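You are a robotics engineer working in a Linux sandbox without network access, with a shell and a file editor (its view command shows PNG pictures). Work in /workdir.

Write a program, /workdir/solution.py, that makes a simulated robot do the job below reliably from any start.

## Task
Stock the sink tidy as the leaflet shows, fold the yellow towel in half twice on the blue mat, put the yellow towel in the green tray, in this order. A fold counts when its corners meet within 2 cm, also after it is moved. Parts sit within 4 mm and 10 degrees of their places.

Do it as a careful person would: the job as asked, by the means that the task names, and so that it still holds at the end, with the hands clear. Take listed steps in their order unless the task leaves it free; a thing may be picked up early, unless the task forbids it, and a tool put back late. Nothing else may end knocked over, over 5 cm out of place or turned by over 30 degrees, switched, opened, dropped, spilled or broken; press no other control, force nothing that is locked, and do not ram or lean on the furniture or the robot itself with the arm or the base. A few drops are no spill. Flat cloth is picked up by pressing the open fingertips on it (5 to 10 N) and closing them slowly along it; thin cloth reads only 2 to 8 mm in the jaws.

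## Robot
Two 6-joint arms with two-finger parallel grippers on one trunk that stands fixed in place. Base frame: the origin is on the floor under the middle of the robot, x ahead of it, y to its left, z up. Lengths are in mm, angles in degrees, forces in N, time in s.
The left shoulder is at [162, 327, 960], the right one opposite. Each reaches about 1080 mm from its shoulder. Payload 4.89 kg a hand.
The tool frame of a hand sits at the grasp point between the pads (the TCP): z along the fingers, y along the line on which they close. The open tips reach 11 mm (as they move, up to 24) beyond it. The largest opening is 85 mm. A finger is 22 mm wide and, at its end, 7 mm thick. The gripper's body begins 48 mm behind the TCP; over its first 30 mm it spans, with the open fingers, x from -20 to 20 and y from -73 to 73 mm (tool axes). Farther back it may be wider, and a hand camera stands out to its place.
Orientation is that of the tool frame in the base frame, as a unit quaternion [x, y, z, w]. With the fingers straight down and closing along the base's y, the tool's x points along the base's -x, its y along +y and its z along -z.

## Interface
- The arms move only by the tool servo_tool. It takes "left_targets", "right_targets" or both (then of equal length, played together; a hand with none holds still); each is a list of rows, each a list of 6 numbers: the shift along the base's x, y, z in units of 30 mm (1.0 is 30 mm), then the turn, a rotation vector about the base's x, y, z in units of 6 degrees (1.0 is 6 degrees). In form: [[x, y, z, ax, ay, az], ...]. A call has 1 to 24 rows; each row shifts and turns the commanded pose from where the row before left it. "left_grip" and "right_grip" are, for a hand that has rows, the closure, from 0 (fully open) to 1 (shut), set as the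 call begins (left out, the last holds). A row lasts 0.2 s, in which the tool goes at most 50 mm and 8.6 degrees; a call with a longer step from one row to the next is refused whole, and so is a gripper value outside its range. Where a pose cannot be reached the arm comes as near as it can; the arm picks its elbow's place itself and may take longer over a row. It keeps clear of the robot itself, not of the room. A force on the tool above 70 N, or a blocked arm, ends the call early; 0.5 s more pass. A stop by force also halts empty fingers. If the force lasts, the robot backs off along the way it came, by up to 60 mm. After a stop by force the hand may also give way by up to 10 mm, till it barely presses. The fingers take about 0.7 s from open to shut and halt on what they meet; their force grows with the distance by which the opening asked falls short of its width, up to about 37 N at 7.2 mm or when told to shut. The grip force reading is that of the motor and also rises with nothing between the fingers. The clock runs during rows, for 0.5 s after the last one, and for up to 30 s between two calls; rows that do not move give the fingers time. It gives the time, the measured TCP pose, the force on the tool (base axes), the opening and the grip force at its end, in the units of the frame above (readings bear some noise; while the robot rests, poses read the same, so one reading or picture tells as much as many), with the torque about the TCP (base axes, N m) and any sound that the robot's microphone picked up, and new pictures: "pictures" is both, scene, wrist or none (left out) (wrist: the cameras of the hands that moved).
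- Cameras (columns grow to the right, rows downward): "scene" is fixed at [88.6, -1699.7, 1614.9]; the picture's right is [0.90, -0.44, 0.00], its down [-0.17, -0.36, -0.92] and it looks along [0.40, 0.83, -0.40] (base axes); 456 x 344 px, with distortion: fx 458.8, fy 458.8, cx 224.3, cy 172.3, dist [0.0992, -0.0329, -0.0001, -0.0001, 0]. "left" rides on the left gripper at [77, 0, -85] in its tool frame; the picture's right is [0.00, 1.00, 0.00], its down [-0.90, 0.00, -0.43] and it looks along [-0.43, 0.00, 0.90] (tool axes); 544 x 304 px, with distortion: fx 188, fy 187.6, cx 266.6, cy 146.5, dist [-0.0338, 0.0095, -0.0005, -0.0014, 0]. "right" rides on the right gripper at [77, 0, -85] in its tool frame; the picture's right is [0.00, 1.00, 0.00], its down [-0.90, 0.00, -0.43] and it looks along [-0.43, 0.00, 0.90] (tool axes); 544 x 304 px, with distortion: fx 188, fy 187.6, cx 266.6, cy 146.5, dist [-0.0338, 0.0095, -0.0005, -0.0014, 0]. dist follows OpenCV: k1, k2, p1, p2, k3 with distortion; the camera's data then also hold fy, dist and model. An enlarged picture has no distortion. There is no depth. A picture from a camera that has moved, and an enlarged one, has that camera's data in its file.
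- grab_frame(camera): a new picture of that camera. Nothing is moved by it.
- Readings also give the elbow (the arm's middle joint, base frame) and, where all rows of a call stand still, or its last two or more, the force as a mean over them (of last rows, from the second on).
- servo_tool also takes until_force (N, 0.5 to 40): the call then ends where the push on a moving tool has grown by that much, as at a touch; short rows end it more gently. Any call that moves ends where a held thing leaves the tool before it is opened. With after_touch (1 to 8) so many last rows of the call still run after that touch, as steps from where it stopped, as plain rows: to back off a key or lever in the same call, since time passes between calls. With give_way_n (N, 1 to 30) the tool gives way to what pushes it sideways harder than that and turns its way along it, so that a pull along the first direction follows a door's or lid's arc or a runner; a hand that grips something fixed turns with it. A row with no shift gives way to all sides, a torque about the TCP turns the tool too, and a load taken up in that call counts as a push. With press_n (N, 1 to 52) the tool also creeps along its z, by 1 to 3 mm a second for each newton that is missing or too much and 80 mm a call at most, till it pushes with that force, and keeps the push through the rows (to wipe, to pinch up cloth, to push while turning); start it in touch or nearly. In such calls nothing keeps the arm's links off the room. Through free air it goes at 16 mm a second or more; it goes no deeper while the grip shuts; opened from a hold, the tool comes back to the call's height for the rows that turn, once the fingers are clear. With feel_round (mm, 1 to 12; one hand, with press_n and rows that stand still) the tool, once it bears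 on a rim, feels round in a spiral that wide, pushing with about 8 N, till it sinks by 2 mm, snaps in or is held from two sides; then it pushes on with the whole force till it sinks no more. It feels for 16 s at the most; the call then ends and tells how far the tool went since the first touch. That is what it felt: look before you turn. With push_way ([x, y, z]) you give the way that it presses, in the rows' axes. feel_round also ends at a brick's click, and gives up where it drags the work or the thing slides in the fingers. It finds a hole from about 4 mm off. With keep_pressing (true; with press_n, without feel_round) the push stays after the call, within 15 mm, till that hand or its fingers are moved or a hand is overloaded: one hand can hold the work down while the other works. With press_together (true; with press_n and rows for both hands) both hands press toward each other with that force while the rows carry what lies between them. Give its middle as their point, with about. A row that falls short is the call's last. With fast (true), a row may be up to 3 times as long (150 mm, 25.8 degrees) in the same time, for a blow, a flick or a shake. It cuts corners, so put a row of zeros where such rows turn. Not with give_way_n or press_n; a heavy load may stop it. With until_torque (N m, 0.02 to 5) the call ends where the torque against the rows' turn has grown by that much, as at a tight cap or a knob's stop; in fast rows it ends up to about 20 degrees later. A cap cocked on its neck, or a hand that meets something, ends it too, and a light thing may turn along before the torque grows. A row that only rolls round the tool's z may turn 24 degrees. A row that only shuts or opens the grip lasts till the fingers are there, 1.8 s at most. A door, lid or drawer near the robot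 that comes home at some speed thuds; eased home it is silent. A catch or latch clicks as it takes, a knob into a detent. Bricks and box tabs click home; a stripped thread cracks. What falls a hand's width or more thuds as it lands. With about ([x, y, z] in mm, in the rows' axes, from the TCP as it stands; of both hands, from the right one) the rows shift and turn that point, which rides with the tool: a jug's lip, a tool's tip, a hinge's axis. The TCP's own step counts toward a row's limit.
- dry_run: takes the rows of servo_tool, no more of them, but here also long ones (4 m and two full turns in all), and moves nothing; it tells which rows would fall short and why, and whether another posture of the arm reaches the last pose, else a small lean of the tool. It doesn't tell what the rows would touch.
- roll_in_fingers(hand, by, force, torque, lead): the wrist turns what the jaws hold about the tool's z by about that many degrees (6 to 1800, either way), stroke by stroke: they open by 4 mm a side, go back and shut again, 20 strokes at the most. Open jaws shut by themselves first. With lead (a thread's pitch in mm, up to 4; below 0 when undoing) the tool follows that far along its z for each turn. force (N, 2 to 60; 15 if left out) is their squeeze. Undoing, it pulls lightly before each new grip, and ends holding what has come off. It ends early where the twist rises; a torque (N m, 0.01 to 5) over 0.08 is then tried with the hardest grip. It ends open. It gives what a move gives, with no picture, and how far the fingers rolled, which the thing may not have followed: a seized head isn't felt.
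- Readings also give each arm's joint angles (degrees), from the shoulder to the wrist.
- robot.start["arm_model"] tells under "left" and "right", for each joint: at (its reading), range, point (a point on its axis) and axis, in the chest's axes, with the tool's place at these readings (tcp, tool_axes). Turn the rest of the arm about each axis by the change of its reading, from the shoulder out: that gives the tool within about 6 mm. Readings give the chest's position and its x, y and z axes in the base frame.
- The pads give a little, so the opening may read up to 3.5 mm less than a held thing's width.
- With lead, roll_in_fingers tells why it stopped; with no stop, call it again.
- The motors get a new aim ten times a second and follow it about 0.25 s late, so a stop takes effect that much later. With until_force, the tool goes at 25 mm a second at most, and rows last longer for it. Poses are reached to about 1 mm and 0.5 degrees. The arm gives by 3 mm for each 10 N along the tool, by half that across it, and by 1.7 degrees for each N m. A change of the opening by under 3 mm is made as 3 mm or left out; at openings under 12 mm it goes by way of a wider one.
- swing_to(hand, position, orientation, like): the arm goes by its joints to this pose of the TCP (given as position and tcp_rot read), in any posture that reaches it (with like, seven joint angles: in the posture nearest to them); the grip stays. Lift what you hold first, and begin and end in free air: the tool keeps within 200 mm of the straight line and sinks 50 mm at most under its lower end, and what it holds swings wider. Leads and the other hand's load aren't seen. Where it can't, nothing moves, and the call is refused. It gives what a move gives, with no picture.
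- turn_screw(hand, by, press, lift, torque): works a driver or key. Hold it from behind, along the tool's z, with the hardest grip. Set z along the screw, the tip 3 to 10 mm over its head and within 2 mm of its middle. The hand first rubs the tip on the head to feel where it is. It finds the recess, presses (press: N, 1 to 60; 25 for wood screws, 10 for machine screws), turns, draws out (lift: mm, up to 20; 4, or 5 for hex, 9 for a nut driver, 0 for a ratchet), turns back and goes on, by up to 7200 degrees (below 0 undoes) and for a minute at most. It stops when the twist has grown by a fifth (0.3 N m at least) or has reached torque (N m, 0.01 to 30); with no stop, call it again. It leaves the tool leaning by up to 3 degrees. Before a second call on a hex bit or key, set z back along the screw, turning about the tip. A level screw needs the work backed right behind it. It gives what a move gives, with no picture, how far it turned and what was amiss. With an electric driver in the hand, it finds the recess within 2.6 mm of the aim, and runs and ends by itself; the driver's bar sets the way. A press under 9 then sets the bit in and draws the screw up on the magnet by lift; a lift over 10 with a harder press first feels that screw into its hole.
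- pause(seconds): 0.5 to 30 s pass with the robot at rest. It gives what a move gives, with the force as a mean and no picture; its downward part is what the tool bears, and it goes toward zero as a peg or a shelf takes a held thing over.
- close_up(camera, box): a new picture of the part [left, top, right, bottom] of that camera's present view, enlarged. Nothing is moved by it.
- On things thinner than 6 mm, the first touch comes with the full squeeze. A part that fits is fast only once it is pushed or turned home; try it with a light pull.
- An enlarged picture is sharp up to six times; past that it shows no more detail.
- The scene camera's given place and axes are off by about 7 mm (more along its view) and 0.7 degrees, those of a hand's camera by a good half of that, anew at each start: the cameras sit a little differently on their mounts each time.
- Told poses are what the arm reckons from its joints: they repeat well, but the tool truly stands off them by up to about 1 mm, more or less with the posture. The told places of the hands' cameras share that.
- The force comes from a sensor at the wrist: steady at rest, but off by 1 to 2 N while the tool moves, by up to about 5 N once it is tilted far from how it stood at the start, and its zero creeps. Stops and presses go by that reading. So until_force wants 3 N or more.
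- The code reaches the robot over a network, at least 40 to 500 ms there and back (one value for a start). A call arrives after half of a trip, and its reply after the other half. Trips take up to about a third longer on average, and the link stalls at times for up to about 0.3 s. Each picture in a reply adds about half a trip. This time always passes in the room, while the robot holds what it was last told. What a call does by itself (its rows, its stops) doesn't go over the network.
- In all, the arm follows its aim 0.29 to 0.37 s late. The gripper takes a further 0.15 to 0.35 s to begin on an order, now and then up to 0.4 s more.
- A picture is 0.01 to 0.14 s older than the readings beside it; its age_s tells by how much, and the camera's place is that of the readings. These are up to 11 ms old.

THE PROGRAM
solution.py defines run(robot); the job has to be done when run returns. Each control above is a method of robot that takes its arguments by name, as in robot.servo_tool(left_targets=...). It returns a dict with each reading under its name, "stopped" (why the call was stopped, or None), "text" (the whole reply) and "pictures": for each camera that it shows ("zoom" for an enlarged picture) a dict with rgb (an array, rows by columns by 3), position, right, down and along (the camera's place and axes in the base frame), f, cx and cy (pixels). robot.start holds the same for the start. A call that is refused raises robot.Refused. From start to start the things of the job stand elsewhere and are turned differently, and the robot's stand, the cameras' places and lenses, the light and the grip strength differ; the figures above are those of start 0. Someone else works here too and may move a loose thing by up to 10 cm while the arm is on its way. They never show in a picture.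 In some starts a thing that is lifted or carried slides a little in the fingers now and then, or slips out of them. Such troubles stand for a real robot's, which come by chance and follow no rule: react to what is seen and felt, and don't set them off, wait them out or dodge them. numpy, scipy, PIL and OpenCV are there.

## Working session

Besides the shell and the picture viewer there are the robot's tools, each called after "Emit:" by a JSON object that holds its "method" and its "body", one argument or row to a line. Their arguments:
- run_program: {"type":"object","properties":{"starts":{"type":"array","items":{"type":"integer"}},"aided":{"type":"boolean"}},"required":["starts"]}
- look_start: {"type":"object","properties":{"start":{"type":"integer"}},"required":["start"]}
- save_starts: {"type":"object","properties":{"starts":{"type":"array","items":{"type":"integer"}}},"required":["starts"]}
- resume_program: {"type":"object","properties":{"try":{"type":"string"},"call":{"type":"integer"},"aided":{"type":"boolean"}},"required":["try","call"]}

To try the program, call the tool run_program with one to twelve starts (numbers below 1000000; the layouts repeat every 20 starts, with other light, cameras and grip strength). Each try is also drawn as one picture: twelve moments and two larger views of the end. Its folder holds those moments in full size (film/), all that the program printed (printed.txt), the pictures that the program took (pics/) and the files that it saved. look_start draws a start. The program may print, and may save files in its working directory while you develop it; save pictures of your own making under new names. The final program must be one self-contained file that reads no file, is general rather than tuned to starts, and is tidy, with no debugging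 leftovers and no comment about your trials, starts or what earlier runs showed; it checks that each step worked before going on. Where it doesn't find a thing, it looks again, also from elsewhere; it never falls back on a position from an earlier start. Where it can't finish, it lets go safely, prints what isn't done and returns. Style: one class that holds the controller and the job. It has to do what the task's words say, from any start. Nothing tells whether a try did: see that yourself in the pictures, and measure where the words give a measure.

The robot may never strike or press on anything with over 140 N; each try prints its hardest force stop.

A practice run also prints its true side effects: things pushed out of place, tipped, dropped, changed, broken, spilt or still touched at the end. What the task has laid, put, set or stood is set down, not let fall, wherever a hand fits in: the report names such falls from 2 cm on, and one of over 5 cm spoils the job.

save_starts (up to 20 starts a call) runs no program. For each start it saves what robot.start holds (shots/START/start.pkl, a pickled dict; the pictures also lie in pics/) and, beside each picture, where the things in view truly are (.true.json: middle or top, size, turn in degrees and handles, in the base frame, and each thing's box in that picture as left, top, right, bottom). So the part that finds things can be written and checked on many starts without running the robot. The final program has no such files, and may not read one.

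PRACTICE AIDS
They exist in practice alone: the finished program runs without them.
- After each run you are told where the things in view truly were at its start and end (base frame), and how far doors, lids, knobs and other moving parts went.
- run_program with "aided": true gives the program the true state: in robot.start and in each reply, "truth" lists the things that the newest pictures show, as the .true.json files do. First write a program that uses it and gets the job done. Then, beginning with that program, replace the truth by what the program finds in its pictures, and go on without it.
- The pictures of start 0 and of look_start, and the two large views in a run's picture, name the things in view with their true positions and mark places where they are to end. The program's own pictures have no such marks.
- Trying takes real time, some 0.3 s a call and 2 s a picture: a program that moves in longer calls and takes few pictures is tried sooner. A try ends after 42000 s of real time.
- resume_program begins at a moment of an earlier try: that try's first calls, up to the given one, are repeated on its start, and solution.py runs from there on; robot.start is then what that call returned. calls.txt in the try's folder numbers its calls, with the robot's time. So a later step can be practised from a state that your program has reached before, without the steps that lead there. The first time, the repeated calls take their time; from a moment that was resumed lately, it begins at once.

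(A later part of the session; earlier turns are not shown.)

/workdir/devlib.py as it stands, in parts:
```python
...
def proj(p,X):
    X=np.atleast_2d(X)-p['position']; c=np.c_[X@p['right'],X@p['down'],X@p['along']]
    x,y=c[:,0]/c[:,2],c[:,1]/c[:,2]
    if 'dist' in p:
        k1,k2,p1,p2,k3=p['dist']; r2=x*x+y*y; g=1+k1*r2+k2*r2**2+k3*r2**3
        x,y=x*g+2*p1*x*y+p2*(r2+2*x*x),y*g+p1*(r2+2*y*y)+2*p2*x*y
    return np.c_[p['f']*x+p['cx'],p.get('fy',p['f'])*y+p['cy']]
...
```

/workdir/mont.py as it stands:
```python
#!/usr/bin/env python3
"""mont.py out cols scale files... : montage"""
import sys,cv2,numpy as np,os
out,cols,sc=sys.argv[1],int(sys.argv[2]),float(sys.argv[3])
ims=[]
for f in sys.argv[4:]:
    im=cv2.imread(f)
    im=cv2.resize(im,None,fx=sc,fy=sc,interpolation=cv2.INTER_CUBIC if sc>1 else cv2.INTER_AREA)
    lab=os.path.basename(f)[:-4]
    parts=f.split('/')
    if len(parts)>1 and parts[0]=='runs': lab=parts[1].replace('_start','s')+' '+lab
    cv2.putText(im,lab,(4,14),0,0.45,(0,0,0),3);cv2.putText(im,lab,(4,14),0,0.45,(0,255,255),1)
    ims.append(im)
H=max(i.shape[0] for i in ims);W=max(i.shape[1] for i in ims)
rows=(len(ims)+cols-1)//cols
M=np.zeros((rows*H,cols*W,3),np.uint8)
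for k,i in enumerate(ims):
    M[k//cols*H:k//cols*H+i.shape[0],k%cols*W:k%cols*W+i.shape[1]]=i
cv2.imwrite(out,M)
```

```bash
cd /workdir; cat dev3.py; cat solution.py; cat devlib.py; cat tmp/show.py
```

```text
import sys; sys.path[:0]=['/workdir','/workdir/src']
from motion import *
from towel import *
import pickle,cv2,time
from devlib import index
I=lambda a: np.round(a).astype(int).tolist()
LAY=pickle.load(open('/workdir/tmp/layouts.pkl','rb'))
def rect(c,yaw,s):
    R=Rot.from_euler('z',yaw,degrees=True).as_matrix()[:2,:2]
    return np.array([c[:2]+R@[i*s[0]/2,j*s[1]/2] for i,j in ((-1,-1),(1,-1),(1,1),(-1,1))])
class Aided(Motion,Towel):
    outside=5
    def __init__(s,robot,n=None):
        s.robot=robot; s.state=dict(robot.start); s.k=0; s.log=open('log.txt','w')
        if n is None:
            T={t['name']:t for t in robot.start['truth']}
            n=min(range(20),key=lambda n:sum(np.linalg.norm(np.array(T[k].get('centre',T[k].get('top')))-v.get('centre',v.get('top'))) for k,v in LAY[n].items() if k in T and k!='yellow towel'))
        s.n=n; L=s.L=LAY[n]; s.short=n in(3,6,18); t=L['white sink tidy']; ax=s.heading(t['yaw']+90); c=np.array(t['centre'][:2]); side=-s.heading(t['yaw'])
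        g=L['linen tray']; s.tray=(np.array(g['top'][:2]),g['yaw']); b=np.array(L['small dish soap bottle']['centre'][:2])
        s.blocks={'tray':(c+side*50,t['yaw'],(190,330),752),'tidy':(c+side*40,t['yaw'],(150,290),808),'bottle':(b-side*46,t['yaw'],(140,50),874),'green':(s.tray[0],g['yaw'],(205,270),768)}
        mc,back=(np.array([715,10.]),LEFT) if s.short else (np.array([860,0.]),AHEAD)
        for i,(v,h) in enumerate(((185,60),(210,120),(240,190),(270,270))): s.blocks[i]=(mc+back*(v+150),s.bearing(back),(300,960 if s.short else 2000),740+h)
        if s.short: s.spot=np.array([630,-72.])
        else:
            br=rect(c+side*50,t['yaw'],(190,330)); gr=rect(s.tray[0],g['yaw'],(205,270))
            def pts(r): P=np.vstack([np.linspace(r[i],r[i-1],30) for i in range(4)]); return P[P[:,0]<850]
            hi,lo=pts(br)[:,1].min(),pts(gr)[:,1].max(); s.spot=np.array([636,max((hi+lo)/2,hi-185)])
    def say(s,*a): print(*a,file=s.log,flush=True)
    def move(s,ways,step=46,gap=None,**k):
        P=s.spread(ways,step); n=len(next(iter(P.values()))); g=gap if gap is not None else 30
        w=[(h[0],I([x.min() for x in s.room(h,P[h],g)])) for h in P]; ap=s.apart(*[P[h] if h in P else np.repeat(s.where(h)[None],n,0) for h in HANDS],g).min()
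        r=Motion.move(s,ways,step,gap,**k); e=[round(np.linalg.norm((s.where(h)-ways[h][-1])[:3])) for h in ways]
        s.say('  mv t',s.state['t'],{h[0]:I(ways[h][-1]) for h in ways},w,'apart',round(ap),'err',e,'gap',[s.state[h+'_finger_gap'] for h in HANDS],r or '')
        if r and 'as much' not in r: print('STOP',s.state['t'],r[:90])
        return r
    def pic(s,cam,name,box=None):
        r=s.robot.grab_frame(camera=cam) if box is None else s.robot.close_up(camera=cam,box=box); p=r['pictures'][cam if box is None else 'zoom']
        s.k+=1; name=f'{s.k:02d}_{name}'
        cv2.imwrite(name+'.png',p['rgb'][:,:,::-1]); pickle.dump({'pic':p,'state':{k:v for k,v in s.state.items() if k not in('pictures','arm_model')},'truth':r.get('truth')},open(name+'.pkl','wb'))
        for t in r.get('truth') or []:
            if t['name']=='yellow towel': s.C=np.array(t['own_corners']); s.open=t['lies_open']; s.say(name,I(s.C),s.open); return s.C
        s.say(name,'towel not in view'); return s.pic('scene',name[3:]) if cam!='scene' else s.C
    def intool(s,h,c):
        q=s.where(h); return I(s.rotation(q).inv().apply(c-q[:3]))
    def over(s,targets,name,height=130):
        now={h:(np.r_[s.where(h)[:2],max(s.where(h)[2],TABLE+height),s.where(h)[3:]],None) for h in targets}
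        s.follow([now,{h:(s.pose(xy,TABLE+height,yaw),None) for h,(xy,yaw) in targets.items()}],gap=36,rest=1)
        for h in targets: c=s.pic(h,name+h[0])
        return c
    def grab(s,grips,tag,**k):
        miss=s.pinch(grips,**k); print(tag,[s.state[h+'_finger_gap'] for h in grips],end=' ')
        if miss:
            s.let_go({h:np.zeros(2) for h in miss})
        return miss
    def corner_pair(s):
        x,y=s.spot; c=s.pic('scene','s')
        s.rest('left')
        bis=s.heading(-60 if s.short else -150); yaw=s.jaw_yaw(bis,20)
        s.over({'right':(c[1,:2],yaw)},'heap')
        u=s.heading(-15 if s.short else -105); v=s.heading(-105 if s.short else 165)
        if s.grab({'right':(c[1,:2]+v*12,u,s.jaw_yaw(u,30),0)},'A'): return
        q=s.where('right'); R=lambda dx,dy,h,yaw=q[3]: {'right':(s.pose((x+dx,y+dy),TABLE+h,yaw),None)}
        s.follow([{'right':(q+[0,0,80,0,0,0],None)},{'right':(s.pose((q[:2]+s.spot+[100,0])/2,TABLE+330,q[3]),None)},R(15,-20,505,0)],step=40,rest=4)
        s.pic('scene','hangA')
        s.follow([R(25,-20,470,0),R(120,-25,410,0),R(200,-30,330,0)],step=25)
        for k in range(3):
            c=s.pic('scene','s'); c=s.over({'left':(c[3,:2],90 if 0 else -90)},'trail'); u=s.unit(s.where('right')[:2]-c[3,:2]); print('trail',I(c[3]),end=' ')
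            if not s.grab({'left':(c[3,:2],u,s.jaw_yaw(u,-90),0)},'C',opening=40): break
        else: return
        yaws={'left':-90,'right':90} if s.var%2 else {'left':-175+15,'right':0}
        now={'left':(s.where('left')+[0,40,120,0,0,0],None),'right':(s.where('right')+[-40,-80,0,0,0,0],None)}
        s.follow([now])
        half=s.stretch(x+5,290,400,500,yaws); c=s.pic('scene','diag'); print('diag',round(2*half),I(c[0]),I(c[2]),end=' '); half-=5
        s.follow([s.both(x+dx,h,half,yaws) for dx,h in ((5,260),(15,232),(75,190),(135,125))],step=25)
        s.pic('left','Wl'); s.pic('right','Wr')
        s.follow([{'right':(s.pose((x+150,y-130),TABLE+40,yaws['right']),None)}],step=30); s.let_go({'right':np.zeros(2)})
        for k in range(3):
            c=s.pic('scene','s'); c=s.over({'right':(c[2,:2],90)},'W'); print('W',I(c[2]),I(c[0]),end=' ')
            v=s.unit(s.where('left')[:2]-c[2,:2]); u=np.array([v[1],-v[0]])
            if not s.grab({'right':(c[2,:2]+v*12,u,s.jaw_yaw(u,60),0)},'D'): break
        else: return
        s.follow([{'left':(s.where('left')+[-40,-30,60,0,0,0],None),'right':(s.where('right')+[10,-70,120,0,0,0],None)}])
        return True
    YAWS={'left':-90,'right':90}
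    def hang_lay(s,tag):
        half=s.stretch(s.spot[0]-18,420,240,310,s.YAWS); c=s.pic('scene','hang'); top=np.argsort(-c[:,2])[:2]; top=top[np.argsort(-c[top,1])]
        print('\n'+tag,'taut',round(2*half),s.intool('left',c[top[0]]),s.intool('right',c[top[1]]),end=' '); half-=3
        s.lay_tail(half,s.YAWS); s.pic('left','taill'); c=s.pic('right','tailr'); low=np.array([3-i for i in top])
        print('tail',I(c[low]-np.r_[s.spot,740]),round(np.linalg.norm(c[low[0]]-c[low[1]])),end=' ')
        s.top,s.low,s.half=top,low,half; return c[low,:2]
    def regrasp(s):
        s.follow([s.both(s.spot[0]+250,30,s.half,s.YAWS)],step=30); s.let_go({h:np.zeros(2) for h in HANDS})
        hs=list(HANDS); c=s.C
        for k in range(3):
            c=s.over({h:(c[s.low[HANDS.index(h)],:2],s.YAWS[h]) for h in hs},'rg'); T=dict(zip(HANDS,c[s.low,:2])); e=s.unit(T['left']-T['right']); n=np.array([e[1],-e[0]])
            hs=s.grab({h:(T[h]-e*SIDE[h]*13,n,s.jaw_yaw(n,s.YAWS[h]),0) for h in hs},'rg')
            if not hs: return True
    def fold1(s,T,back=30,lean=20,H=9,wipe=30):
        e=s.unit(T[0]-T[1]); n=np.array([e[1],-e[0]]); m=T.mean(0)
        f=lambda dx,z,l:{h:(s.pose(m+e*s.half*SIDE[h]+n*(dx+back),TABLE+z,s.YAWS[h]+s.bearing(n),n*l),n) for h in HANDS}
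        s.follow([f(165,185,5),f(90,110,lean),f(18,35,lean),f(0,H,lean)],step=22)
        c=s.pic('scene','down'); print('\ndown',I(c[s.top]-c[s.low]),end=' ')
        s.let_go({h:-n*wipe for h in HANDS})
        c=s.over({h:(T[i],s.YAWS[h]) for i,h in enumerate(HANDS)},'f1'); print('FOLD1',I(c[s.top]-c[s.low]),s.open,end=' ')
        s.rest('left'); s.follow([{'right':(s.pose(m+n*120,TABLE+240,0,(-12,0)),AHEAD)}],gap=85,rest=1); return s.pic('right','fold1')
    def fold2(s,roll=4,opening=40,wipe=32,back=33,H=12):
        c=s.C; a,b=c[s.low[0],:2],c[s.low[1],:2]; e=s.unit(a-b); n=np.array([e[1],-e[0]]); W=np.linalg.norm(a-b); yaw=s.bearing(n)
        off=(c[s.top[1],:2]-b); b2=b+n*max(0,off@n)+e*min(0,off@e); depth=190+(c[s.top,:2]-c[s.low,:2]).mean(0)@n/2
        G={'left':(b2+n*13,e,yaw,24),'right':(b+n*(depth-18),e,yaw,0)}
        P=s.pinch_poses(G,opening,roll); s.move({'right':[P['right']+[0,0,100,0,0,0]]},gap=opening); s.move({h:[P[h]+[0,0,100,0,0,0]] for h in HANDS},gap=opening,rest=1)
        s.pic('left','p2l'); s.pic('right','p2r'); print()
        if s.grab(G,'F2',opening=opening,roll=roll,force=8): return
        q={h:s.where(h) for h in HANDS}; D=(a-q['left'][:2])@e-back
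        f=lambda d,z,l:{h:(q[h]+[*(e*d),z,0,*(-e*l)],n) for h in HANDS}
        s.follow([f(8,30,4)],step=15); c=s.pic('scene','up2'); print('bottom',s.intool('left',c[s.low[1]]),'top',s.intool('left',c[s.top[1]]),end=' ')
        s.follow([f(D/2,D/2-8,8),f(D-18,35,14),f(D,H-2,14)],step=22)
        s.let_go({h:e*wipe for h in HANDS}); s.rest('left')
        s.follow([{'right':(s.pose(a-e*70+n*120,TABLE+200,0,(-12,0)),AHEAD)}],gap=85,rest=1); c=s.pic('right','fold2')
        s.e,s.nn=e,n; return s.spreadof('FOLD2')
    def spreadof(s,tag):
        c=s.C; sp=round(max(np.linalg.norm(u-v) for u in c for v in c)); print(tag,I(c[[s.top[0],s.top[1],s.low[1]]]-c[s.low[0]]),'spread',sp,s.open,'t',s.state['t'],end=' '); return sp
    def carry(s,roll=5):
        e,n=s.e,s.nn; k=s.C[:,:2].mean(0); g=k-e*146+n*95; yaw=s.bearing(n); print()
        s.over({'right':(g,yaw)},'p3')
        if s.grab({'right':(g,e,yaw,0)},'carry',opening=48,roll=roll,force=9): return
        c,ty=s.tray; d=s.heading(ty) ; q=s.where('right'); end=c+d*42; y2=ty+90
        if s.short: d=-e; end=q[:2]+[40,-100]; y2=0; c=end-d*42
        W=lambda p,z,yw:{'right':(s.pose(p,TABLE+z,yw),None)}
        s.follow([W(q[:2]-e*10,45,yaw),W(c-d*130,50,(yaw+y2)/2),W(c-d*60,50,y2),W(end-d*15,35,y2),W(end,16,y2)],step=18)
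        s.let_go({'right':d*30}); s.follow([{'right':(s.pose(c+[25,0],TABLE+220,0,(-12,0)),AHEAD)}],gap=85,rest=1); s.pic('right','end'); s.spreadof('END')
import sys; sys.path.insert(0,'/workdir')
from dev3 import *
def run(robot):
    d=Aided(robot); d.var=index(); print('var',d.var,'spot',I(d.spot))
    if not d.corner_pair(): return
    T=d.hang_lay('H1')
    if not d.regrasp(): return
    T=d.hang_lay('H2')
    c=d.fold1(T,lean=[20,8][d.var//2%2])
    if np.abs(c[d.top]-c[d.low]).max()>35: return
    sp=d.fold2()
    if sp is None or sp>60: return
    d.carry()
import numpy as np, cv2, pickle, time
from scipy.spatial.transform import Rotation as Rot
np.set_printoptions(precision=1,suppress=True,linewidth=160)
DOWN=Rot.from_quat([0,1,0,0])
def down(yaw=0,pitch=0,roll=0):
    "yaw about base z; pitch>0 tilts fingers forward (away from camera side); roll about forward axis"
    return Rot.from_euler('z',yaw,degrees=True)*Rot.from_euler('y',-pitch,degrees=True)*Rot.from_euler('x',roll,degrees=True)*DOWN
class Dev:
    def __init__(s,robot):
        s.robot=robot; s.st=dict(robot.start); s.n=0; s.t0=time.time()
    def pose(s,h):
        return np.array(s.st[h+'_position'],float),Rot.from_quat(s.st[h+'_tcp_rot'])
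    def upd(s,r):
        s.st.update(r); return r
    def servo(s,**k):
        return s.upd(s.robot.servo_tool(**k))
    def rows(s,way,step=45,turn=8):
        "way: {hand:[(p,R),...]}"
        hs=list(way); cur={h:s.pose(h) for h in hs}; out={h:[] for h in hs}
        for i in range(len(way[hs[0]])):
            d={}
            for h in hs:
                p,R=way[h][i]; p=cur[h][0] if p is None else np.array(p,float); R=cur[h][1] if R is None else R
                d[h]=(p-cur[h][0],(R*cur[h][1].inv()).as_rotvec(degrees=True)); cur[h]=(p,R)
            n=max(1,int(np.ceil(max(max(np.linalg.norm(a)/step,np.linalg.norm(b)/turn) for a,b in d.values()))))
            for h in hs: out[h]+=[list(map(float,np.r_[d[h][0]/30/n,d[h][1]/6/n]))]*n
        return out
    def path(s,way,step=45,turn=8,grip=None,hold=0,**k):
        rows=s.rows(way,step,turn)
        for h in rows: rows[h]+=[[0]*6]*hold
        n=len(next(iter(rows.values())))
        for i in range(0,n,24):
            a={h+'_targets':rows[h][i:i+24] for h in rows}
            if grip is not None:
                for h in rows: a[h+'_grip']=grip[h] if isinstance(grip,dict) else grip
            r=s.servo(**a,**k)
            if r['stopped']:
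                print('  stopped:',r['stopped']); break
        return r
    def go(s,h,p=None,R=None,**k):
        r=s.path({h:[(p,R)]},**k); return r
    def by(s,h,d,**k):
        return s.go(h,s.pose(h)[0]+d,None,**k)
    def grip(s,h,g,n=1,**k):
        return s.servo(**{h+'_targets':[[0]*6]*n,h+'_grip':g},**k)
    def show(s,h,tag=''):
        print(tag,h,'t',s.st['t'],'wall',round(time.time()-s.t0),'p',s.st[h+'_position'],'F',s.st[h+'_ft_force'],'gap',s.st[h+'_finger_gap'],'gf',s.st[h+'_grasp_force'],'J',s.st[h+'_joint angles'])
    def save(s,name,p,r):
        cv2.imwrite(name+'.png',p['rgb'][:,:,::-1])
        pickle.dump({'pic':p,'state':{k:v for k,v in s.st.items() if k!='pictures'},'truth':r.get('truth')},open(name+'.pkl','wb'))
    def pic(s,cam,name):
        r=s.robot.grab_frame(camera=cam); p=r['pictures'][cam]; s.save(name,p,r); s.last=r; return p
    def zoom(s,cam,box,name):
        r=s.robot.close_up(camera=cam,box=[int(b) for b in box]); p=r['pictures']['zoom']; s.save(name,p,r); s.last=r; return p
    def truth(s,name,r=None):
        r=r or s.last
        t=r['truth']
        if isinstance(t,dict): t=t.get('things',t)
        for x in t:
            if x['name']==name: return x
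def proj(p,X):
    X=np.atleast_2d(X)-p['position']; c=np.c_[X@p['right'],X@p['down'],X@p['along']]
    x,y=c[:,0]/c[:,2],c[:,1]/c[:,2]
    if 'dist' in p:
        k1,k2,p1,p2,k3=p['dist']; r2=x*x+y*y; g=1+k1*r2+k2*r2**2+k3*r2**3
        x,y=x*g+2*p1*x*y+p2*(r2+2*x*x),y*g+p1*(r2+2*y*y)+2*p2*x*y
    return np.c_[p['f']*x+p['cx'],p.get('fy',p['f'])*y+p['cy']]
def boxof(p,X,m=0):
    u=proj(p,X); H,W=p['rgb'].shape[:2]
    return [max(0,u[:,0].min()-m),max(0,u[:,1].min()-m),min(W,u[:,0].max()+m),min(H,u[:,1].max()+m)]

def ik(h,p,R):
    "joint angles (j1,j2,j4,j5,j6) and stretch distance"
    sg=1 if h=='right' else -1
    z=R.apply([0,0,1]); W=np.array(p,float)-242*z-[60,-420*sg,960]
    r=np.hypot(W[0],W[1]); a=np.arctan2(W[1],W[0])-sg*np.arcsin(min(1,134/r))
    u=np.array([np.cos(a),np.sin(a),0]); n=np.array([-np.sin(a),np.cos(a),0])
    a6=np.cross(z,n); a6/=np.linalg.norm(a6)
    P=W-100*a6
    return np.hypot(P@u,P[2])

def index():
    import os
    for i in range(100):
        try:
            os.close(os.open(f'/workdir/tmp/idx/{i}',os.O_CREAT|os.O_EXCL)); return i
        except FileExistsError: pass
def unit(a): return np.array([np.cos(np.radians(a)),np.sin(np.radians(a)),0])
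Z=[[0]*6]

def ortho(p,c,half,z=741,s=1.0):
    "top view, rows = -x (far is up), columns = -y"
    n=int(2*half/s); i,j=np.mgrid[:n,:n]
    X=np.c_[c[0]+half-i.ravel()*s,c[1]+half-j.ravel()*s,np.full(n*n,z)]
    u=proj(p,X).astype(np.float32).reshape(n,n,2)
    return cv2.remap(p['rgb'],u[...,0],u[...,1],cv2.INTER_CUBIC)
def rect(t,s=None):
    c=np.array(t.get('centre',t.get('top'))[:2]); s=s or t['size']; a=np.radians(t['yaw']); R=np.array([[np.cos(a),-np.sin(a)],[np.sin(a),np.cos(a)]])
    return np.array([c+R@[i*s[0]/2,j*s[1]/2] for i,j in ((-1,-1),(1,-1),(1,1),(-1,1))])
import sys,glob,subprocess
# show.py run cols scale starts names
run,cols,sc,starts,names=sys.argv[1:6]
fs=[]
for s in starts.split(','):
    for n in names.split(','):
        k=0
        if ':' in n: n,k=n.split(':'); k=int(k)
        g=sorted(glob.glob(f'runs/{run}_start{s}/[0-9]*_{n}.png'),key=lambda f:int(f.split('/')[-1].split('_')[0]))
        if len(g)>k>=-len(g): fs.append(g[k])
subprocess.run(['./mont.py','tmp/m.png',cols,sc]+fs)
```

View /workdir/start0/pics/000_scene.png

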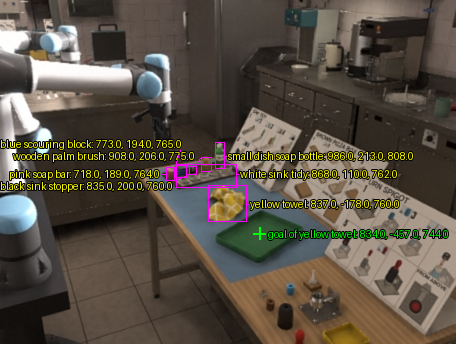

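```bash
cd /workdir; ls runs | tr '\n' ' '; ls runs/015_start0; cat runs/015_start0/printed.txt; cat runs/015_start0/calls.txt | cut -c1-110 | head -100; python3 -c "
import json;print(json.dumps(json.load(open('shots/0/pics/000_scene.true.json')))[:4000])"
```

```text
002_start17 003_start17 004_start17 005_start17 006_start18 006_start3 006_start6 007_start23 007_start26 007_start38 007_start43 007_start46 007_start58 007_start63 007_start66 007_start78 007_start83 007_start86 007_start98 008_start18 008_start23 008_start3 008_start38 008_start43 008_start58 008_start63 008_start78 009_start18 009_start23 009_start3 009_start38 009_start43 009_start58 009_start63 009_start78 009_start83 010_start103 010_start23 010_start3 010_start43 010_start63 010_start83 011_start103 011_start18 011_start23 011_start3 011_start38 011_start43 011_start63 011_start83 012_start3 013_start23 013_start3 014_start0 014_start1 015_start0 015_start1 015_start11 015_start14 015_start15 015_start16 015_start2 015_start3 015_start4 015_start5 015_start6 015_start7 01_s.pkl
01_s.png
02_heapr.pkl
02_heapr.png
03_hangA.pkl
03_hangA.png
04_s.pkl
04_s.png
05_traill.pkl
05_traill.png
06_diag.pkl
06_diag.png
07_Wl.pkl
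07_Wl.png
08_Wr.pkl
08_Wr.png
09_s.pkl
09_s.png
10_Wr.pkl
10_Wr.png
11_hang.pkl
11_hang.png
12_taill.pkl
12_taill.png
13_tailr.pkl
13_tailr.png
14_rgl.pkl
14_rgl.png
15_rgr.pkl
15_rgr.png
16_hang.pkl
16_hang.png
17_taill.pkl
17_taill.png
18_tailr.pkl
18_tailr.png
19_down.pkl
19_down.png
20_f1l.pkl
20_f1l.png
21_f1r.pkl
21_f1r.png
22_fold1.pkl
22_fold1.png
23_p2l.pkl
23_p2l.png
24_p2r.pkl
24_p2r.png
calls.txt
film
film.png
log.txt
pics
printed.txt
solution.py
var 10 spot [636, -134]
A [2.1] trail [644, -195, 741] C [2.3] diag 468 [665, -196, 856] [607, -51, 828] W [636, -56, 741] [762, -195, 741] D [2.3] 
H1 taut 261 [0, 0, 16] [13, 0, 0] tail [[7, 162, 1], [-4, -126, 17]] 289 rg [1.6, 1.6] 
H2 taut 266 [6, 0, -3] [-1, 0, -24] tail [[8, 96, 11], [1, -162, 1]] 258 
down [[9, 12, 5], [30, 2, 32]] FOLD1 [[0, 16, 3], [-4, -6, 12]] 0.5 
F2 [2.3, 0.0] 1 0.1 s grab_frame
2 3.2 s servo_tool
3 7.6 s servo_tool
4 7.7 s grab_frame
5 10.2 s servo_tool
6 11.6 s servo_tool
7 12.9 s servo_tool
8 15.5 s servo_tool
9 20.3 s servo_tool
10 20.4 s grab_frame
11 23.7 s servo_tool
12 23.8 s grab_frame
13 27.8 s servo_tool
14 27.9 s grab_frame
15 29.6 s servo_tool
16 31.0 s servo_tool
17 32.4 s servo_tool
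18 35.1 s servo_tool
19 36.7 s servo_tool
20 38.1 s servo_tool
21 41.7 s servo_tool
22 44.7 s servo_tool
23 44.8 s grab_frame
24 47.8 s servo_tool
25 48.0 s grab_frame
26 48.1 s grab_frame
27 50.0 s servo_tool
28 51.4 s servo_tool
29 53.3 s servo_tool
30 53.4 s grab_frame
31 56.9 s servo_tool
32 57.0 s grab_frame
33 59.4 s servo_tool
34 60.8 s servo_tool
35 62.2 s servo_tool
36 65.4 s servo_tool
37 67.2 s servo_tool
38 70.6 s servo_tool
39 72.2 s servo_tool
40 72.4 s grab_frame
41 73.8 s servo_tool
42 77.7 s servo_tool
43 77.8 s grab_frame
44 78.0 s grab_frame
45 80.0 s servo_tool
46 81.6 s servo_tool
47 83.6 s servo_tool
48 86.0 s servo_tool
49 86.1 s grab_frame
50 86.3 s grab_frame
51 87.9 s servo_tool
52 89.3 s servo_tool
53 90.7 s servo_tool
54 93.3 s servo_tool
55 96.9 s servo_tool
56 98.7 s servo_tool
57 98.8 s grab_frame
58 100.2 s servo_tool
59 104.0 s servo_tool
60 104.1 s grab_frame
61 104.3 s grab_frame
62 108.0 s servo_tool
63 108.2 s grab_frame
64 109.6 s servo_tool
65 111.8 s servo_tool
66 113.4 s servo_tool
67 113.5 s grab_frame
68 113.7 s grab_frame
69 116.2 s servo_tool
70 119.6 s servo_tool
71 119.7 s grab_frame
72 121.5 s servo_tool
73 125.1 s servo_tool
74 125.2 s grab_frame
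75 125.4 s grab_frame
76 126.9 s servo_tool
77 128.3 s servo_tool
78 129.6 s servo_tool
79 132.4 s servo_tool
80 134.0 s servo_tool
81 135.6 s servo_tool
82 137.6 s servo_tool
{"time_s": 0.0, "things": [{"name": "white sink tidy", "centre": [868.0, 110.0, 762.0], "size": [68.0, 282.0, 37.0], "yaw": -85.0, "tilt": 0, "foot_top_z": [744.0, 781.0], "box": [176, 164, 236, 187]}, {"name": "small dish soap bottle", "centre": [986.0, 213.0, 808.0], "size": [44.0, 44.0, 128.0], "yaw": -85.0, "tilt": 0, "foot_top_z": [744.0, 872.0], "box": [215, 142, 224, 168]}, {"name": "wooden palm brush", "centre": [908.0, 206.0, 775.0], "size": [52.0, 52.0, 62.0], "yaw": 95.0, "tilt": 0, "foot_top_z": [744.0, 806.0], "box": [201, 157, 211, 171]}, {"name": "black sink stopper", "centre": [835.0, 200.0, 760.0], "size": [36.0, 36.0, 32.0], "yaw": 95.0, "tilt": 0, "foot_top_z": [744.0, 776.0], "box": [189, 166, 196, 174]}, {"name": "blue scouring block", "centre": [773.0, 194.0, 765.0], "size": [48.0, 32.0, 42.0], "yaw": -85.0, "tilt": 0, "foot_top_z": [744.0, 786.0], "box": [175, 165, 186, 177]}, {"name": "pink soap bar", "centre": [718.0, 189.0, 764.0], "size": [48.0, 24.0, 40.0], "yaw": -85.0, "tilt": 0, "foot_top_z": [744.0, 784.0], "box": [166, 167, 174, 180]}, {"name": "yellow towel", "centre": [837.0, -178.0, 760.0], "corners": [[734.0, -278.0, 741.0], [833.0, -290.0, 763.0], [948.0, -95.0, 742.0], [823.0, -68.0, 741.0]], "top_z": 803.0, "own_corners": [[784.0, -105.0, 743.0], [948.0, -95.0, 742.0], [913.0, -183.0, 767.0], [741.0, -262.0, 741.0]], "lies_open": 0.25, "box": [208, 185, 246, 221]}, {"name": "blue mat", "top": [860.0, -165.0, 740.0], "size": [970.0, 480.0], "yaw": -90.0}, {"name": "linen tray", "top": [834.0, -457.0, 744.0], "size": [199.0, 264.0], "yaw": -68.0}]}
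```

```bash
cd /workdir; python3 tmp/show.py 015 3 1 0 heapr,traill,Wl,Wr:1,tailr:0,rgr,tailr:1,fold1,p2l
```

```text
(no output)
```

View /workdir/tmp/m.png

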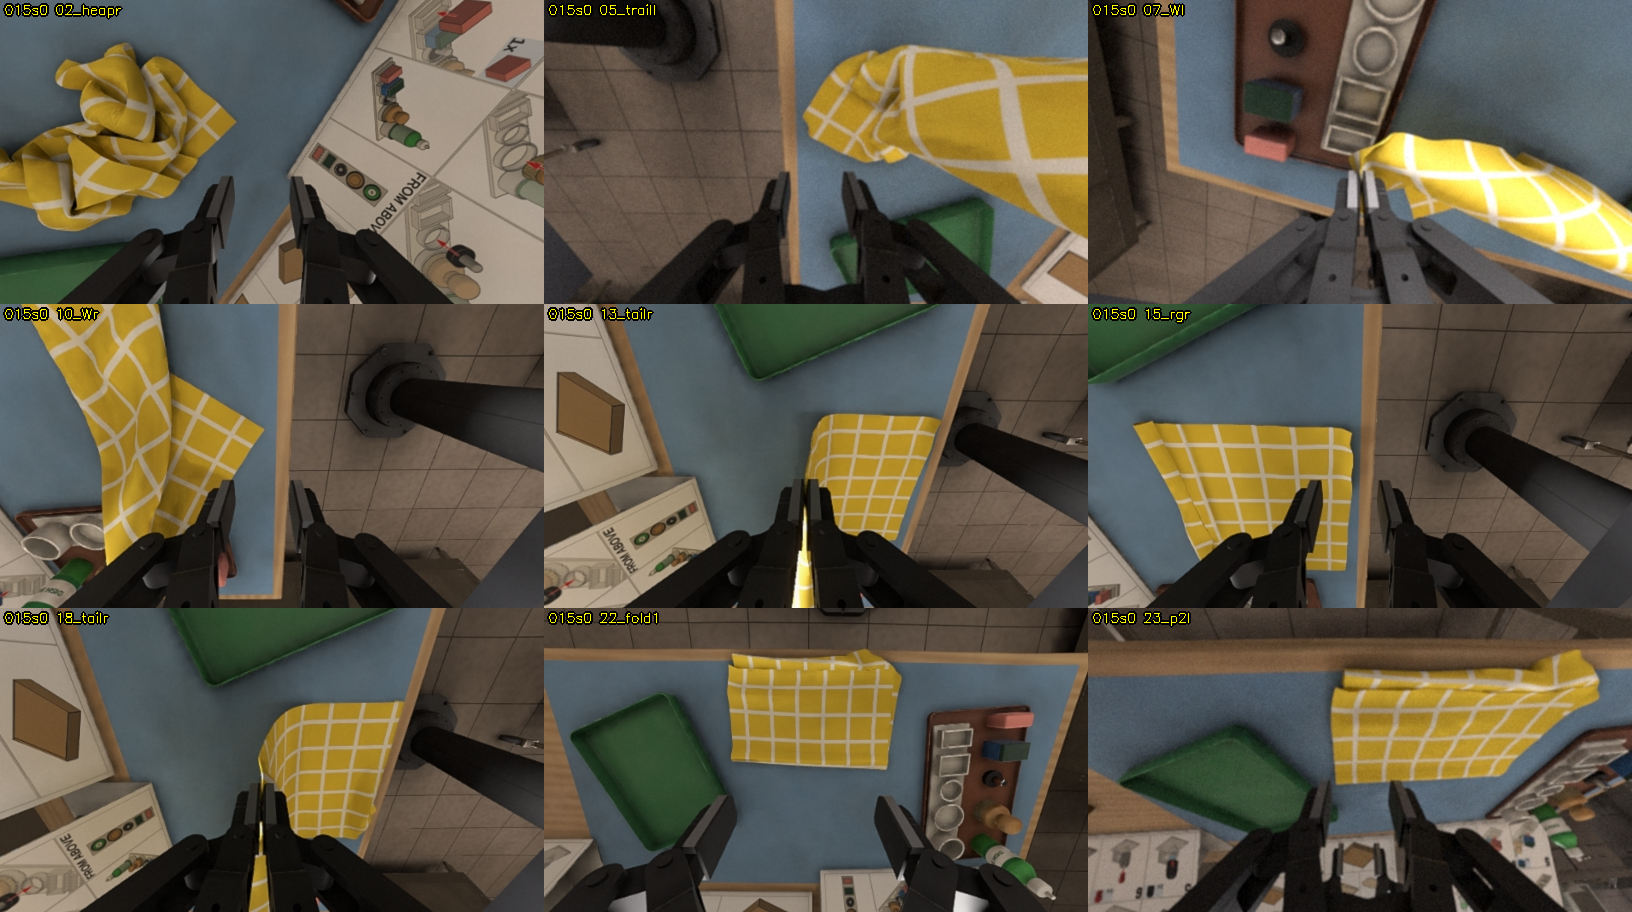

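```bash
cd /workdir; python3 - <<'E'
import pickle,glob,numpy as np,cv2
from devlib import *
tiles=[]
for d in sorted(glob.glob('runs/015_start*')):
    f=glob.glob(d+'/*_hangA.pkl')
    if not f: continue
    D=pickle.load(open(f[0],'rb')); c=np.array([t for t in D['truth'] if t['name']=='yellow towel'][0]['own_corners']); p=np.array(D['state']['right_position'])-[0,0,24]
    print(d[-8:],np.round(c-p).astype(int).tolist())
    u=proj(D['pic'],[p,p-[0,0,500]]); m=u.mean(0); h=(u[1,1]-u[0,1])*0.6
    M=np.array([[400/(2*h),0,80-m[0]*400/(2*h)],[0,400/(2*h),200-m[1]*400/(2*h)]])
    tiles.append(cv2.warpAffine(D['pic']['rgb'][:,:,::-1],M,(160,400),flags=cv2.INTER_CUBIC))
cv2.imwrite('tmp/m.png',np.hstack(tiles[:10]))
E
```

```text
5_start0 [[-21, -13, -244], [-1, 0, -1], [38, 41, -374], [-50, -3, -454]]
5_start1 [[-9, -10, -248], [0, 0, -3], [-52, 63, -372], [-19, -44, -456]]
_start11 [[-21, -22, -245], [0, 0, -2], [-4, 50, -376], [-33, -22, -456]]
_start14 [[-2, -4, -246], [-2, 1, -4], [-40, 72, -373], [-14, -56, -453]]
_start16 [[-90, -26, -231], [-8, 16, -5], [22, 41, -393], [0, -9, -462]]
5_start2 [[0, 44, -251], [0, 1, 0], [-70, 30, -370], [-13, -22, -462]]
5_start4 [[-24, -4, -224], [8, -1, -2], [-15, 22, -378], [-44, -34, -445]]
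5_start5 [[-10, -17, -222], [2, 9, -9], [-9, 38, -371], [-44, -40, -442]]
5_start6 [[-73, 48, -492], [-39, -39, -460], [-68, 27, -501], [85, -10, -501]]
5_start7 [[-18, -16, -244], [1, 0, -3], [46, 39, -375], [-44, 2, -455]]
```

View /workdir/tmp/m.png

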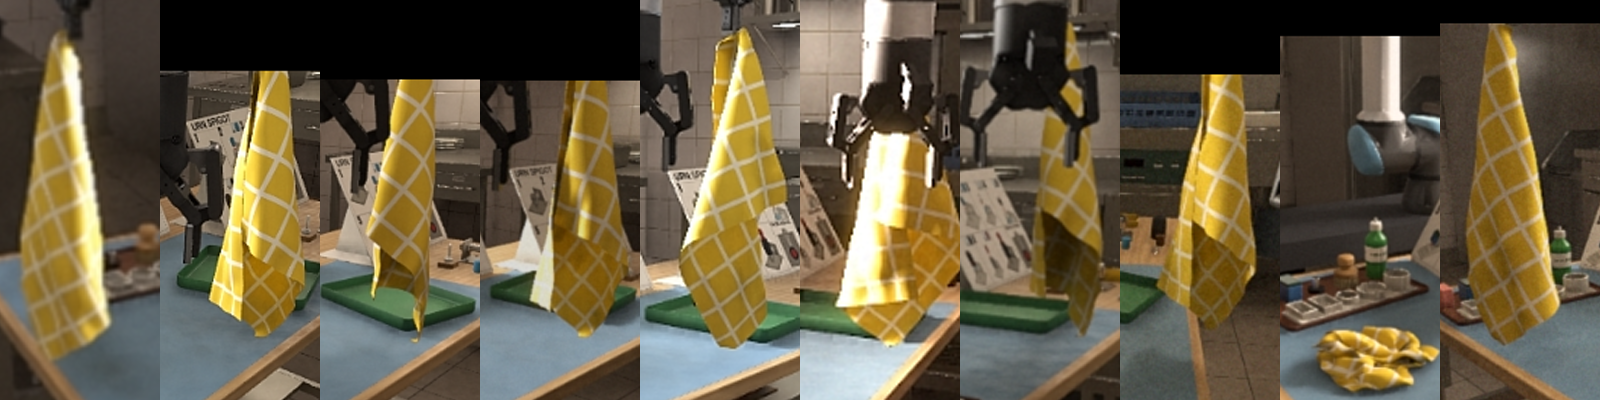

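```bash
cd /workdir
cat bench.py | head -90; cat runs/011_start3/printed.txt; cut -c1-60 runs/011_start3/calls.txt | sed -n 20,40p; for s in 103 18 23 38 43 63 83; do echo == $s; cat runs/011_start$s/printed.txt | cut -c1-200 | head -12; done
```

```text
from dev2 import *
LR=['left','right']
I=lambda a: np.round(a).astype(int).tolist()
YW={'left':-90,'right':90}; SG={'left':1,'right':-1}
class B(D2):
    def top(d,name,x=640,y=0):
        d.mv({'left':[P(520,300,1000,-60)],'right':[P(x+30,y,960,0,-15,0)]},grip=0)
        d.pic('right',name)
    def intool(d,h,c):
        p,R=d.pose(h); return I(R.inv().apply(c-p)-[0,0,24])
    def hang(d,x=560):
        d.mv({h:[d.q(h)+P(0,0,60),tip(x,122*SG[h],1170,YW[h])] for h in LR},step=40)
        d.mv({h:[tip(x,150*SG[h],1170,YW[h])] for h in LR},step=4,until_force=3.5)
        w=(d.q('left')[1]-d.q('right')[1])/2; return w
    def lay(d,w,pts,step=25,**k):
        d.mv({h:[tip(x,w*SG[h],MAT+z,YW[h],l) for x,z,l in pts] for h in LR},step=step,**k)
    def first(d):
        g=np.array([645,98,0])+19*unit(-60)-2*unit(30)
        if not d.pinch({'left':(g[0],g[1],-105,0,0),'right':(655,-55,90,0,15)},op=38): return False
        w=d.hang(530)-5
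        d.lay(w,[(530,425,0)],hold=2)
        d.lay(w,[(540,400,0),(650,330,0),(770,190,0),(830,40,10)])
        d.release(LR); return True
    def regrasp(d,along=13,side=13,op=38):
        c=d.corners('laid'); a,b=c[2],c[3]; e=nrm((a-b)*[1,1,0]); n=np.array([e[1],-e[0],0]); th=ang(n)
        print('tail',I(a),I(b),round(np.linalg.norm(a-b)))
        ga,gb=a+n*along-e*side,b+n*along+e*side
        ok=d.pinch({'left':(ga[0],ga[1],th-90,0,0),'right':(gb[0],gb[1],th+90,0,0)},op=op,name='rg')
        return ok
    def fold1(d,back=(6,6),H=8,roll=0,x0=560):
        w=d.hang(x0); print('taut',round(2*w)); w-=4
        d.lay(w,[(x0,425,0)],hold=3)
        c=d.corners('hang2'); print('hang',I(c),d.intool('left',c[2]),d.intool('right',c[3]))
        d.lay(w,[(x0+10,395,0),(x0+110,330,0),(x0+230,200,0)],hold=1)
        c=d.corners('half'); a,b=c[1],c[0]; e=nrm((a-b)*[1,1,0]); n=np.array([e[1],-e[0],0]); m=(a+b)/2
        print('tail',I(a),I(b),round(np.linalg.norm(a-b)))
        d.pic('left','half_l')
        def f1(dx,z,l): return {h:tip(*(m+e*w*SG[h]+n*(dx+back[i]))[:2],MAT+z,YW[h]+ang(n),*(n[:2]*l)) for i,h in enumerate(LR)}
        pts=[f1(190,185,0),f1(105,110,roll/2),f1(20,35,roll),f1(0,H,roll)]
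        d.mv({h:[p[h] for p in pts] for h in LR},step=22)
        d.release(LR)
        d.top('fold1',680); c=d.corners(); print('FOLD1',I(c),'err',I(c[2]-c[1]),I(c[3]-c[0]),d.open,'t',d.st['t'])
        return c
    def place(d,back=(22,20),side=(0,0),H=8):
        c=d.corners('half'); a,b=c[1],c[0]; e=nrm((a-b)*[1,1,0]); n=np.array([e[1],-e[0],0]); m=(a+b)/2
        w=(d.q('left')[1]-d.q('right')[1])/2
        def f1(dx,z): return {h:tip(*(m+e*(w*SG[h]+side[i])+n*(dx+back[i]))[:2],MAT+z,YW[h]+ang(n)) for i,h in enumerate(LR)}
        pts=[f1(180,185),f1(100,110),f1(20,35),f1(0,H)]
        d.mv({h:[p[h] for p in pts] for h in LR},step=22)
        d.release(LR)
        c=d.corners(); print('FOLD1',I(c),'err',I(c[2]-c[1]),I(c[3]-c[0]),d.open,'t',d.st['t'])
        return c
    def trial(d,V,name,force=6,rows=0,back=True):
        "V: hand->(a,b,dir,op,shift): a along long edge, b in from side, dir of closing (0 = along long edge, 90 = across), shift of tool along closing dir (inward +)"
        c=d.corners(); e=nrm((c[1]-c[0])*[1,1,0]); n=np.array([e[1],-e[0],0]); tg={}; sh={}; ops={}
        for h,(lo,hi) in {'left':(1,2),'right':(0,3)}.items():
            if h not in V: continue
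            a,b,dr,op,s=V[h]; inw=-e*SG[h]; g=c[lo]+n*a+inw*b; u=n*np.cos(np.radians(dr))+inw*np.sin(np.radians(dr))
            yaw=(ang(u)-90-YW[h]*.6+90)%180-90+YW[h]*.6
            tg[h]=(g[0],g[1],yaw); sh[h]=u*s; ops[h]=1-op/85
        d.mv({h:[tip(*v[:2],800,v[2]),tip(*v[:2],765,v[2])] for h,v in tg.items()},grip=ops,hold=1)
        d.mv({h:[tip(*v[:2],743,v[2])] for h,v in tg.items()},step=10)
        d.servo(**{h+'_targets':Z*3 for h in tg},press_n=force)
        for h in tg: d.pic(h,name+'_0'+h[0])
        t0=d.st['t']
        a={h+'_grip':1 for h in tg}
        for h in tg: a[h+'_targets']=[list(np.r_[sh[h][:2]/30/rows,0,0,0,0])]*rows if rows else Z*2
        r=d.servo(**a,press_n=force); log=[(round(r['t']-t0,1),[(r[h+'_finger_gap'],r[h+'_grasp_force'],r[h+'_ft_force'][2]) for h in tg])]
        for k in range(3):
            if min(r[h+'_grasp_force'] for h in tg)>15: break
            r=d.servo(**{h+'_targets':Z*2 for h in tg}); log.append((round(r['t']-t0,1),[(r[h+'_finger_gap'],r[h+'_grasp_force'],r[h+'_ft_force'][2]) for h in tg]))
        print(name,V,force,log)
        q0={h:d.q(h) for h in tg}
        d.mv({h:[q0[h]+P(*(n*15)[:2],50)] for h in tg},step=15)
        c=d.corners()
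        for h,(lo,hi) in {'left':(1,2),'right':(0,3)}.items():
            if h in tg:
                d.zoom(h,[200,120,336,260],name+'_1'+h[0])
                print('   ',h,'gap',d.st[h+'_finger_gap'],'bottom',d.intool(h,c[lo]),'top',d.intool(h,c[hi]))
        if back:
            d.mv({h:[q0[h]+P(0,0,6)] for h in tg},step=15)
            d.release(list(tg),up=50)
            c=d.corners(); print('    after',I(c),'err',I(c[2]-c[1]),I(c[3]-c[0]))
    def fold1b(d,back=20,H=10,roll=25,x0=600):
        w=d.hang(x0); print('taut',round(2*w)); w-=3
        d.lay(w,[(x0,425,0)],hold=2)
        d.lay(w,[(x0+10,395,0),(x0+110,330,0),(x0+225,200,10)],hold=1)
        c=d.corners('half'); a,b=c[1],c[0]; e=nrm((a-b)*[1,1,0]); n=np.array([e[1],-e[0],0]); m=(a+b)/2
        print('tail',I(a),I(b),round(np.linalg.norm(a-b)),d.intool('left',c[2]),d.intool('right',c[3]))
        def f1(dx,z,l): return {h:tip(*(m+e*w*SG[h]+n*(dx+back))[:2],MAT+z,YW[h]+ang(n),*(n[:2]*l)) for i,h in enumerate(LR)}
var 7
  pinch {'left': (2.4, 42.7), 'right': (2.0, 42.7)} t 9.9
  stopped: stopped in row 7 (left hand): the force on the tool changed by as much as was asked; the commanded pose now lies on the row's line, as far along as the tool got
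tail [569, 108, 741] [648, -169, 753] 288
  pinch {'left': (2.4, 43.0), 'right': (1.5, 42.7)} t 44.1
  stopped: stopped in row 4 (right hand): the force on the tool changed by as much as was asked; the commanded pose now lies on the row's line, as far along as the tool got
taut 254
hang [[549, -158, 787], [571, 133, 786], [560, 139, 1164], [538, -125, 1171]] [17, -1, 1] [2, 22, -6]
tail [574, 136, 741] [576, -157, 741] 293
FOLD1 [[573, -158, 741], [575, 137, 741], [553, 124, 741], [557, -154, 748]] err [-22, -13, 0] [-16, 4, 7] 0.51 t 68.7
20 47.7 s servo_tool
21 49.3 s servo_tool
22 51.2 s servo_tool
23 51.6 s grab_frame
24 56.1 s servo_tool
25 56.5 s grab_frame
26 57.1 s grab_frame
27 61.6 s servo_tool
28 63.3 s servo_tool
29 65.1 s servo_tool
30 68.7 s servo_tool
31 69.1 s grab_frame
32 69.7 s grab_frame
== 103
var 2
  pinch {'left': (1.2, 36.6), 'right': (2.0, 37.2)} t 8.9
  stopped: stopped in row 8 (right hand): the force on the tool changed by as much as was asked; the commanded pose now lies on the row's line, as far along as the tool got
tail [576, 94, 741] [622, -136, 743] 235
  pinch {'left': (3.2, 7.2), 'right': (3.5, 7.2)} t 43.9
  stopped: stopped in row 3 (left hand): the force on the tool changed by as much as was asked; the commanded pose now lies on the row's line, as far along as the tool got
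taut 248
hang [[634, -121, 792], [584, 124, 783], [561, 126, 1164], [559, -141, 1174]] [6, 0, 1] [20, 1, -9]
tail [606, 127, 741] [642, -117, 741] 247
FOLD1 [[644, -124, 741], [603, 132, 741], [593, 112, 746], [609, -125, 756]] err [-10, -20, 5] [-35, -1, 15] 0.41 t 64.5
== 18
var 6
  pinch {'left': (1.5, 31.0), 'right': (1.9, 30.8)} t 9.8
  stopped: stopped in row 8 (left hand): the force on the tool changed by as much as was asked; the commanded pose now lies on the row's line, as far along as the tool got
tail [576, 100, 741] [618, -129, 743] 233
  pinch {'left': (3.0, 5.4), 'right': (4.6, 6.0)} t 51.9
  stopped: stopped in row 3 (right hand): the force on the tool changed by as much as was asked; the commanded pose now lies on the row's line, as far along as the tool got
taut 249
hang [[645, -90, 798], [570, 128, 783], [560, 125, 1164], [561, -138, 1172]] [5, 0, 0] [17, 0, -7]
tail [604, 128, 741] [646, -122, 741] 254
FOLD1 [[652, -129, 741], [600, 132, 741], [606, 125, 744], [622, -129, 757]] err [6, -7, 3] [-30, 0, 16] 0.43 t 76.8
== 23
var 4
  pinch {'left': (1.1, 33.1), 'right': (2.3, 11.2)} t 16.0
  stopped: stopped in row 8 (left hand): the force on the tool changed by as much as was asked; the commanded pose now lies on the row's line, as far along as the tool got
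tail [565, 102, 741] [654, -174, 753] 290
  pinch {'left': (2.3, 32.8), 'right': (2.3, 32.7)} t 44.5
  stopped: stopped in row 7 (right hand): the force on the tool changed by as much as was asked; the commanded pose now lies on the row's line, as far along as the tool got
taut 274
hang [[571, -156, 785], [561, 131, 782], [560, 145, 1164], [549, -139, 1157]] [13, 0, 1] [6, 11, 8]
tail [577, 132, 741] [586, -158, 741] 290
FOLD1 [[584, -159, 741], [579, 133, 741], [558, 129, 741], [566, -150, 744]] err [-21, -4, 0] [-18, 9, 3] 0.48 t 65.9
== 38
var 5
  pinch {'left': (2.6, 27.1), 'right': (1.9, 26.9)} t 8.5
  stopped: stopped in row 7 (left hand): the force on the tool changed by as much as was asked; the commanded pose now lies on the row's line, as far along as the tool got
tail [582, 100, 741] [633, -150, 768] 257
  pinch {'left': (0.0, 19.4), 'right': (2.9, 6.2)} t 44.1
== 43
var 0
  pinch {'left': (1.2, 36.4), 'right': (2.0, 35.6)} t 9.0
  stopped: stopped in row 7 (left hand): the force on the tool changed by as much as was asked; the commanded pose now lies on the row's line, as far along as the tool got
tail [568, 105, 741] [670, -153, 753] 278
  pinch {'left': (2.0, 36.0), 'right': (1.2, 21.1)} t 39.4
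  stopped: stopped in row 7 (right hand): the force on the tool changed by as much as was asked; the commanded pose now lies on the row's line, as far along as the tool got
taut 274
hang [[567, -130, 766], [562, 156, 786], [560, 139, 1164], [544, -151, 1169]] [6, 0, 1] [18, 16, -4]
tail [576, 160, 741] [605, -122, 741] 283
  stopped: stopped in row 17 (right hand): the held thing left the tool; the commanded pose is now the measured one
FOLD1 [[615, -120, 741], [566, 163, 741], [572, 156, 743], [596, -132, 750]] err [6, -7, 2] [-19, -12, 9] 0.45 t 62.1
== 63
var 3
  pinch {'left': (2.4, 28.2), 'right': (2.0, 29.5)} t 9.4
  stopped: stopped in row 7 (right hand): the force on the tool changed by as much as was asked; the commanded pose now lies on the row's line, as far along as the tool got
tail [570, 106, 741] [675, -146, 753] 273
  pinch {'left': (2.8, 10.7), 'right': (0.0, 1.3)} t 48.1
== 83
var 1
  pinch {'left': (1.6, 30.7), 'right': (2.0, 30.6)} t 9.2
  stopped: stopped in row 8 (left hand): the force on the tool changed by as much as was asked; the commanded pose now lies on the row's line, as far along as the tool got
tail [570, 102, 741] [638, -178, 753] 288
  pinch {'left': (0.0, 22.7), 'right': (1.6, 30.8)} t 38.6
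```

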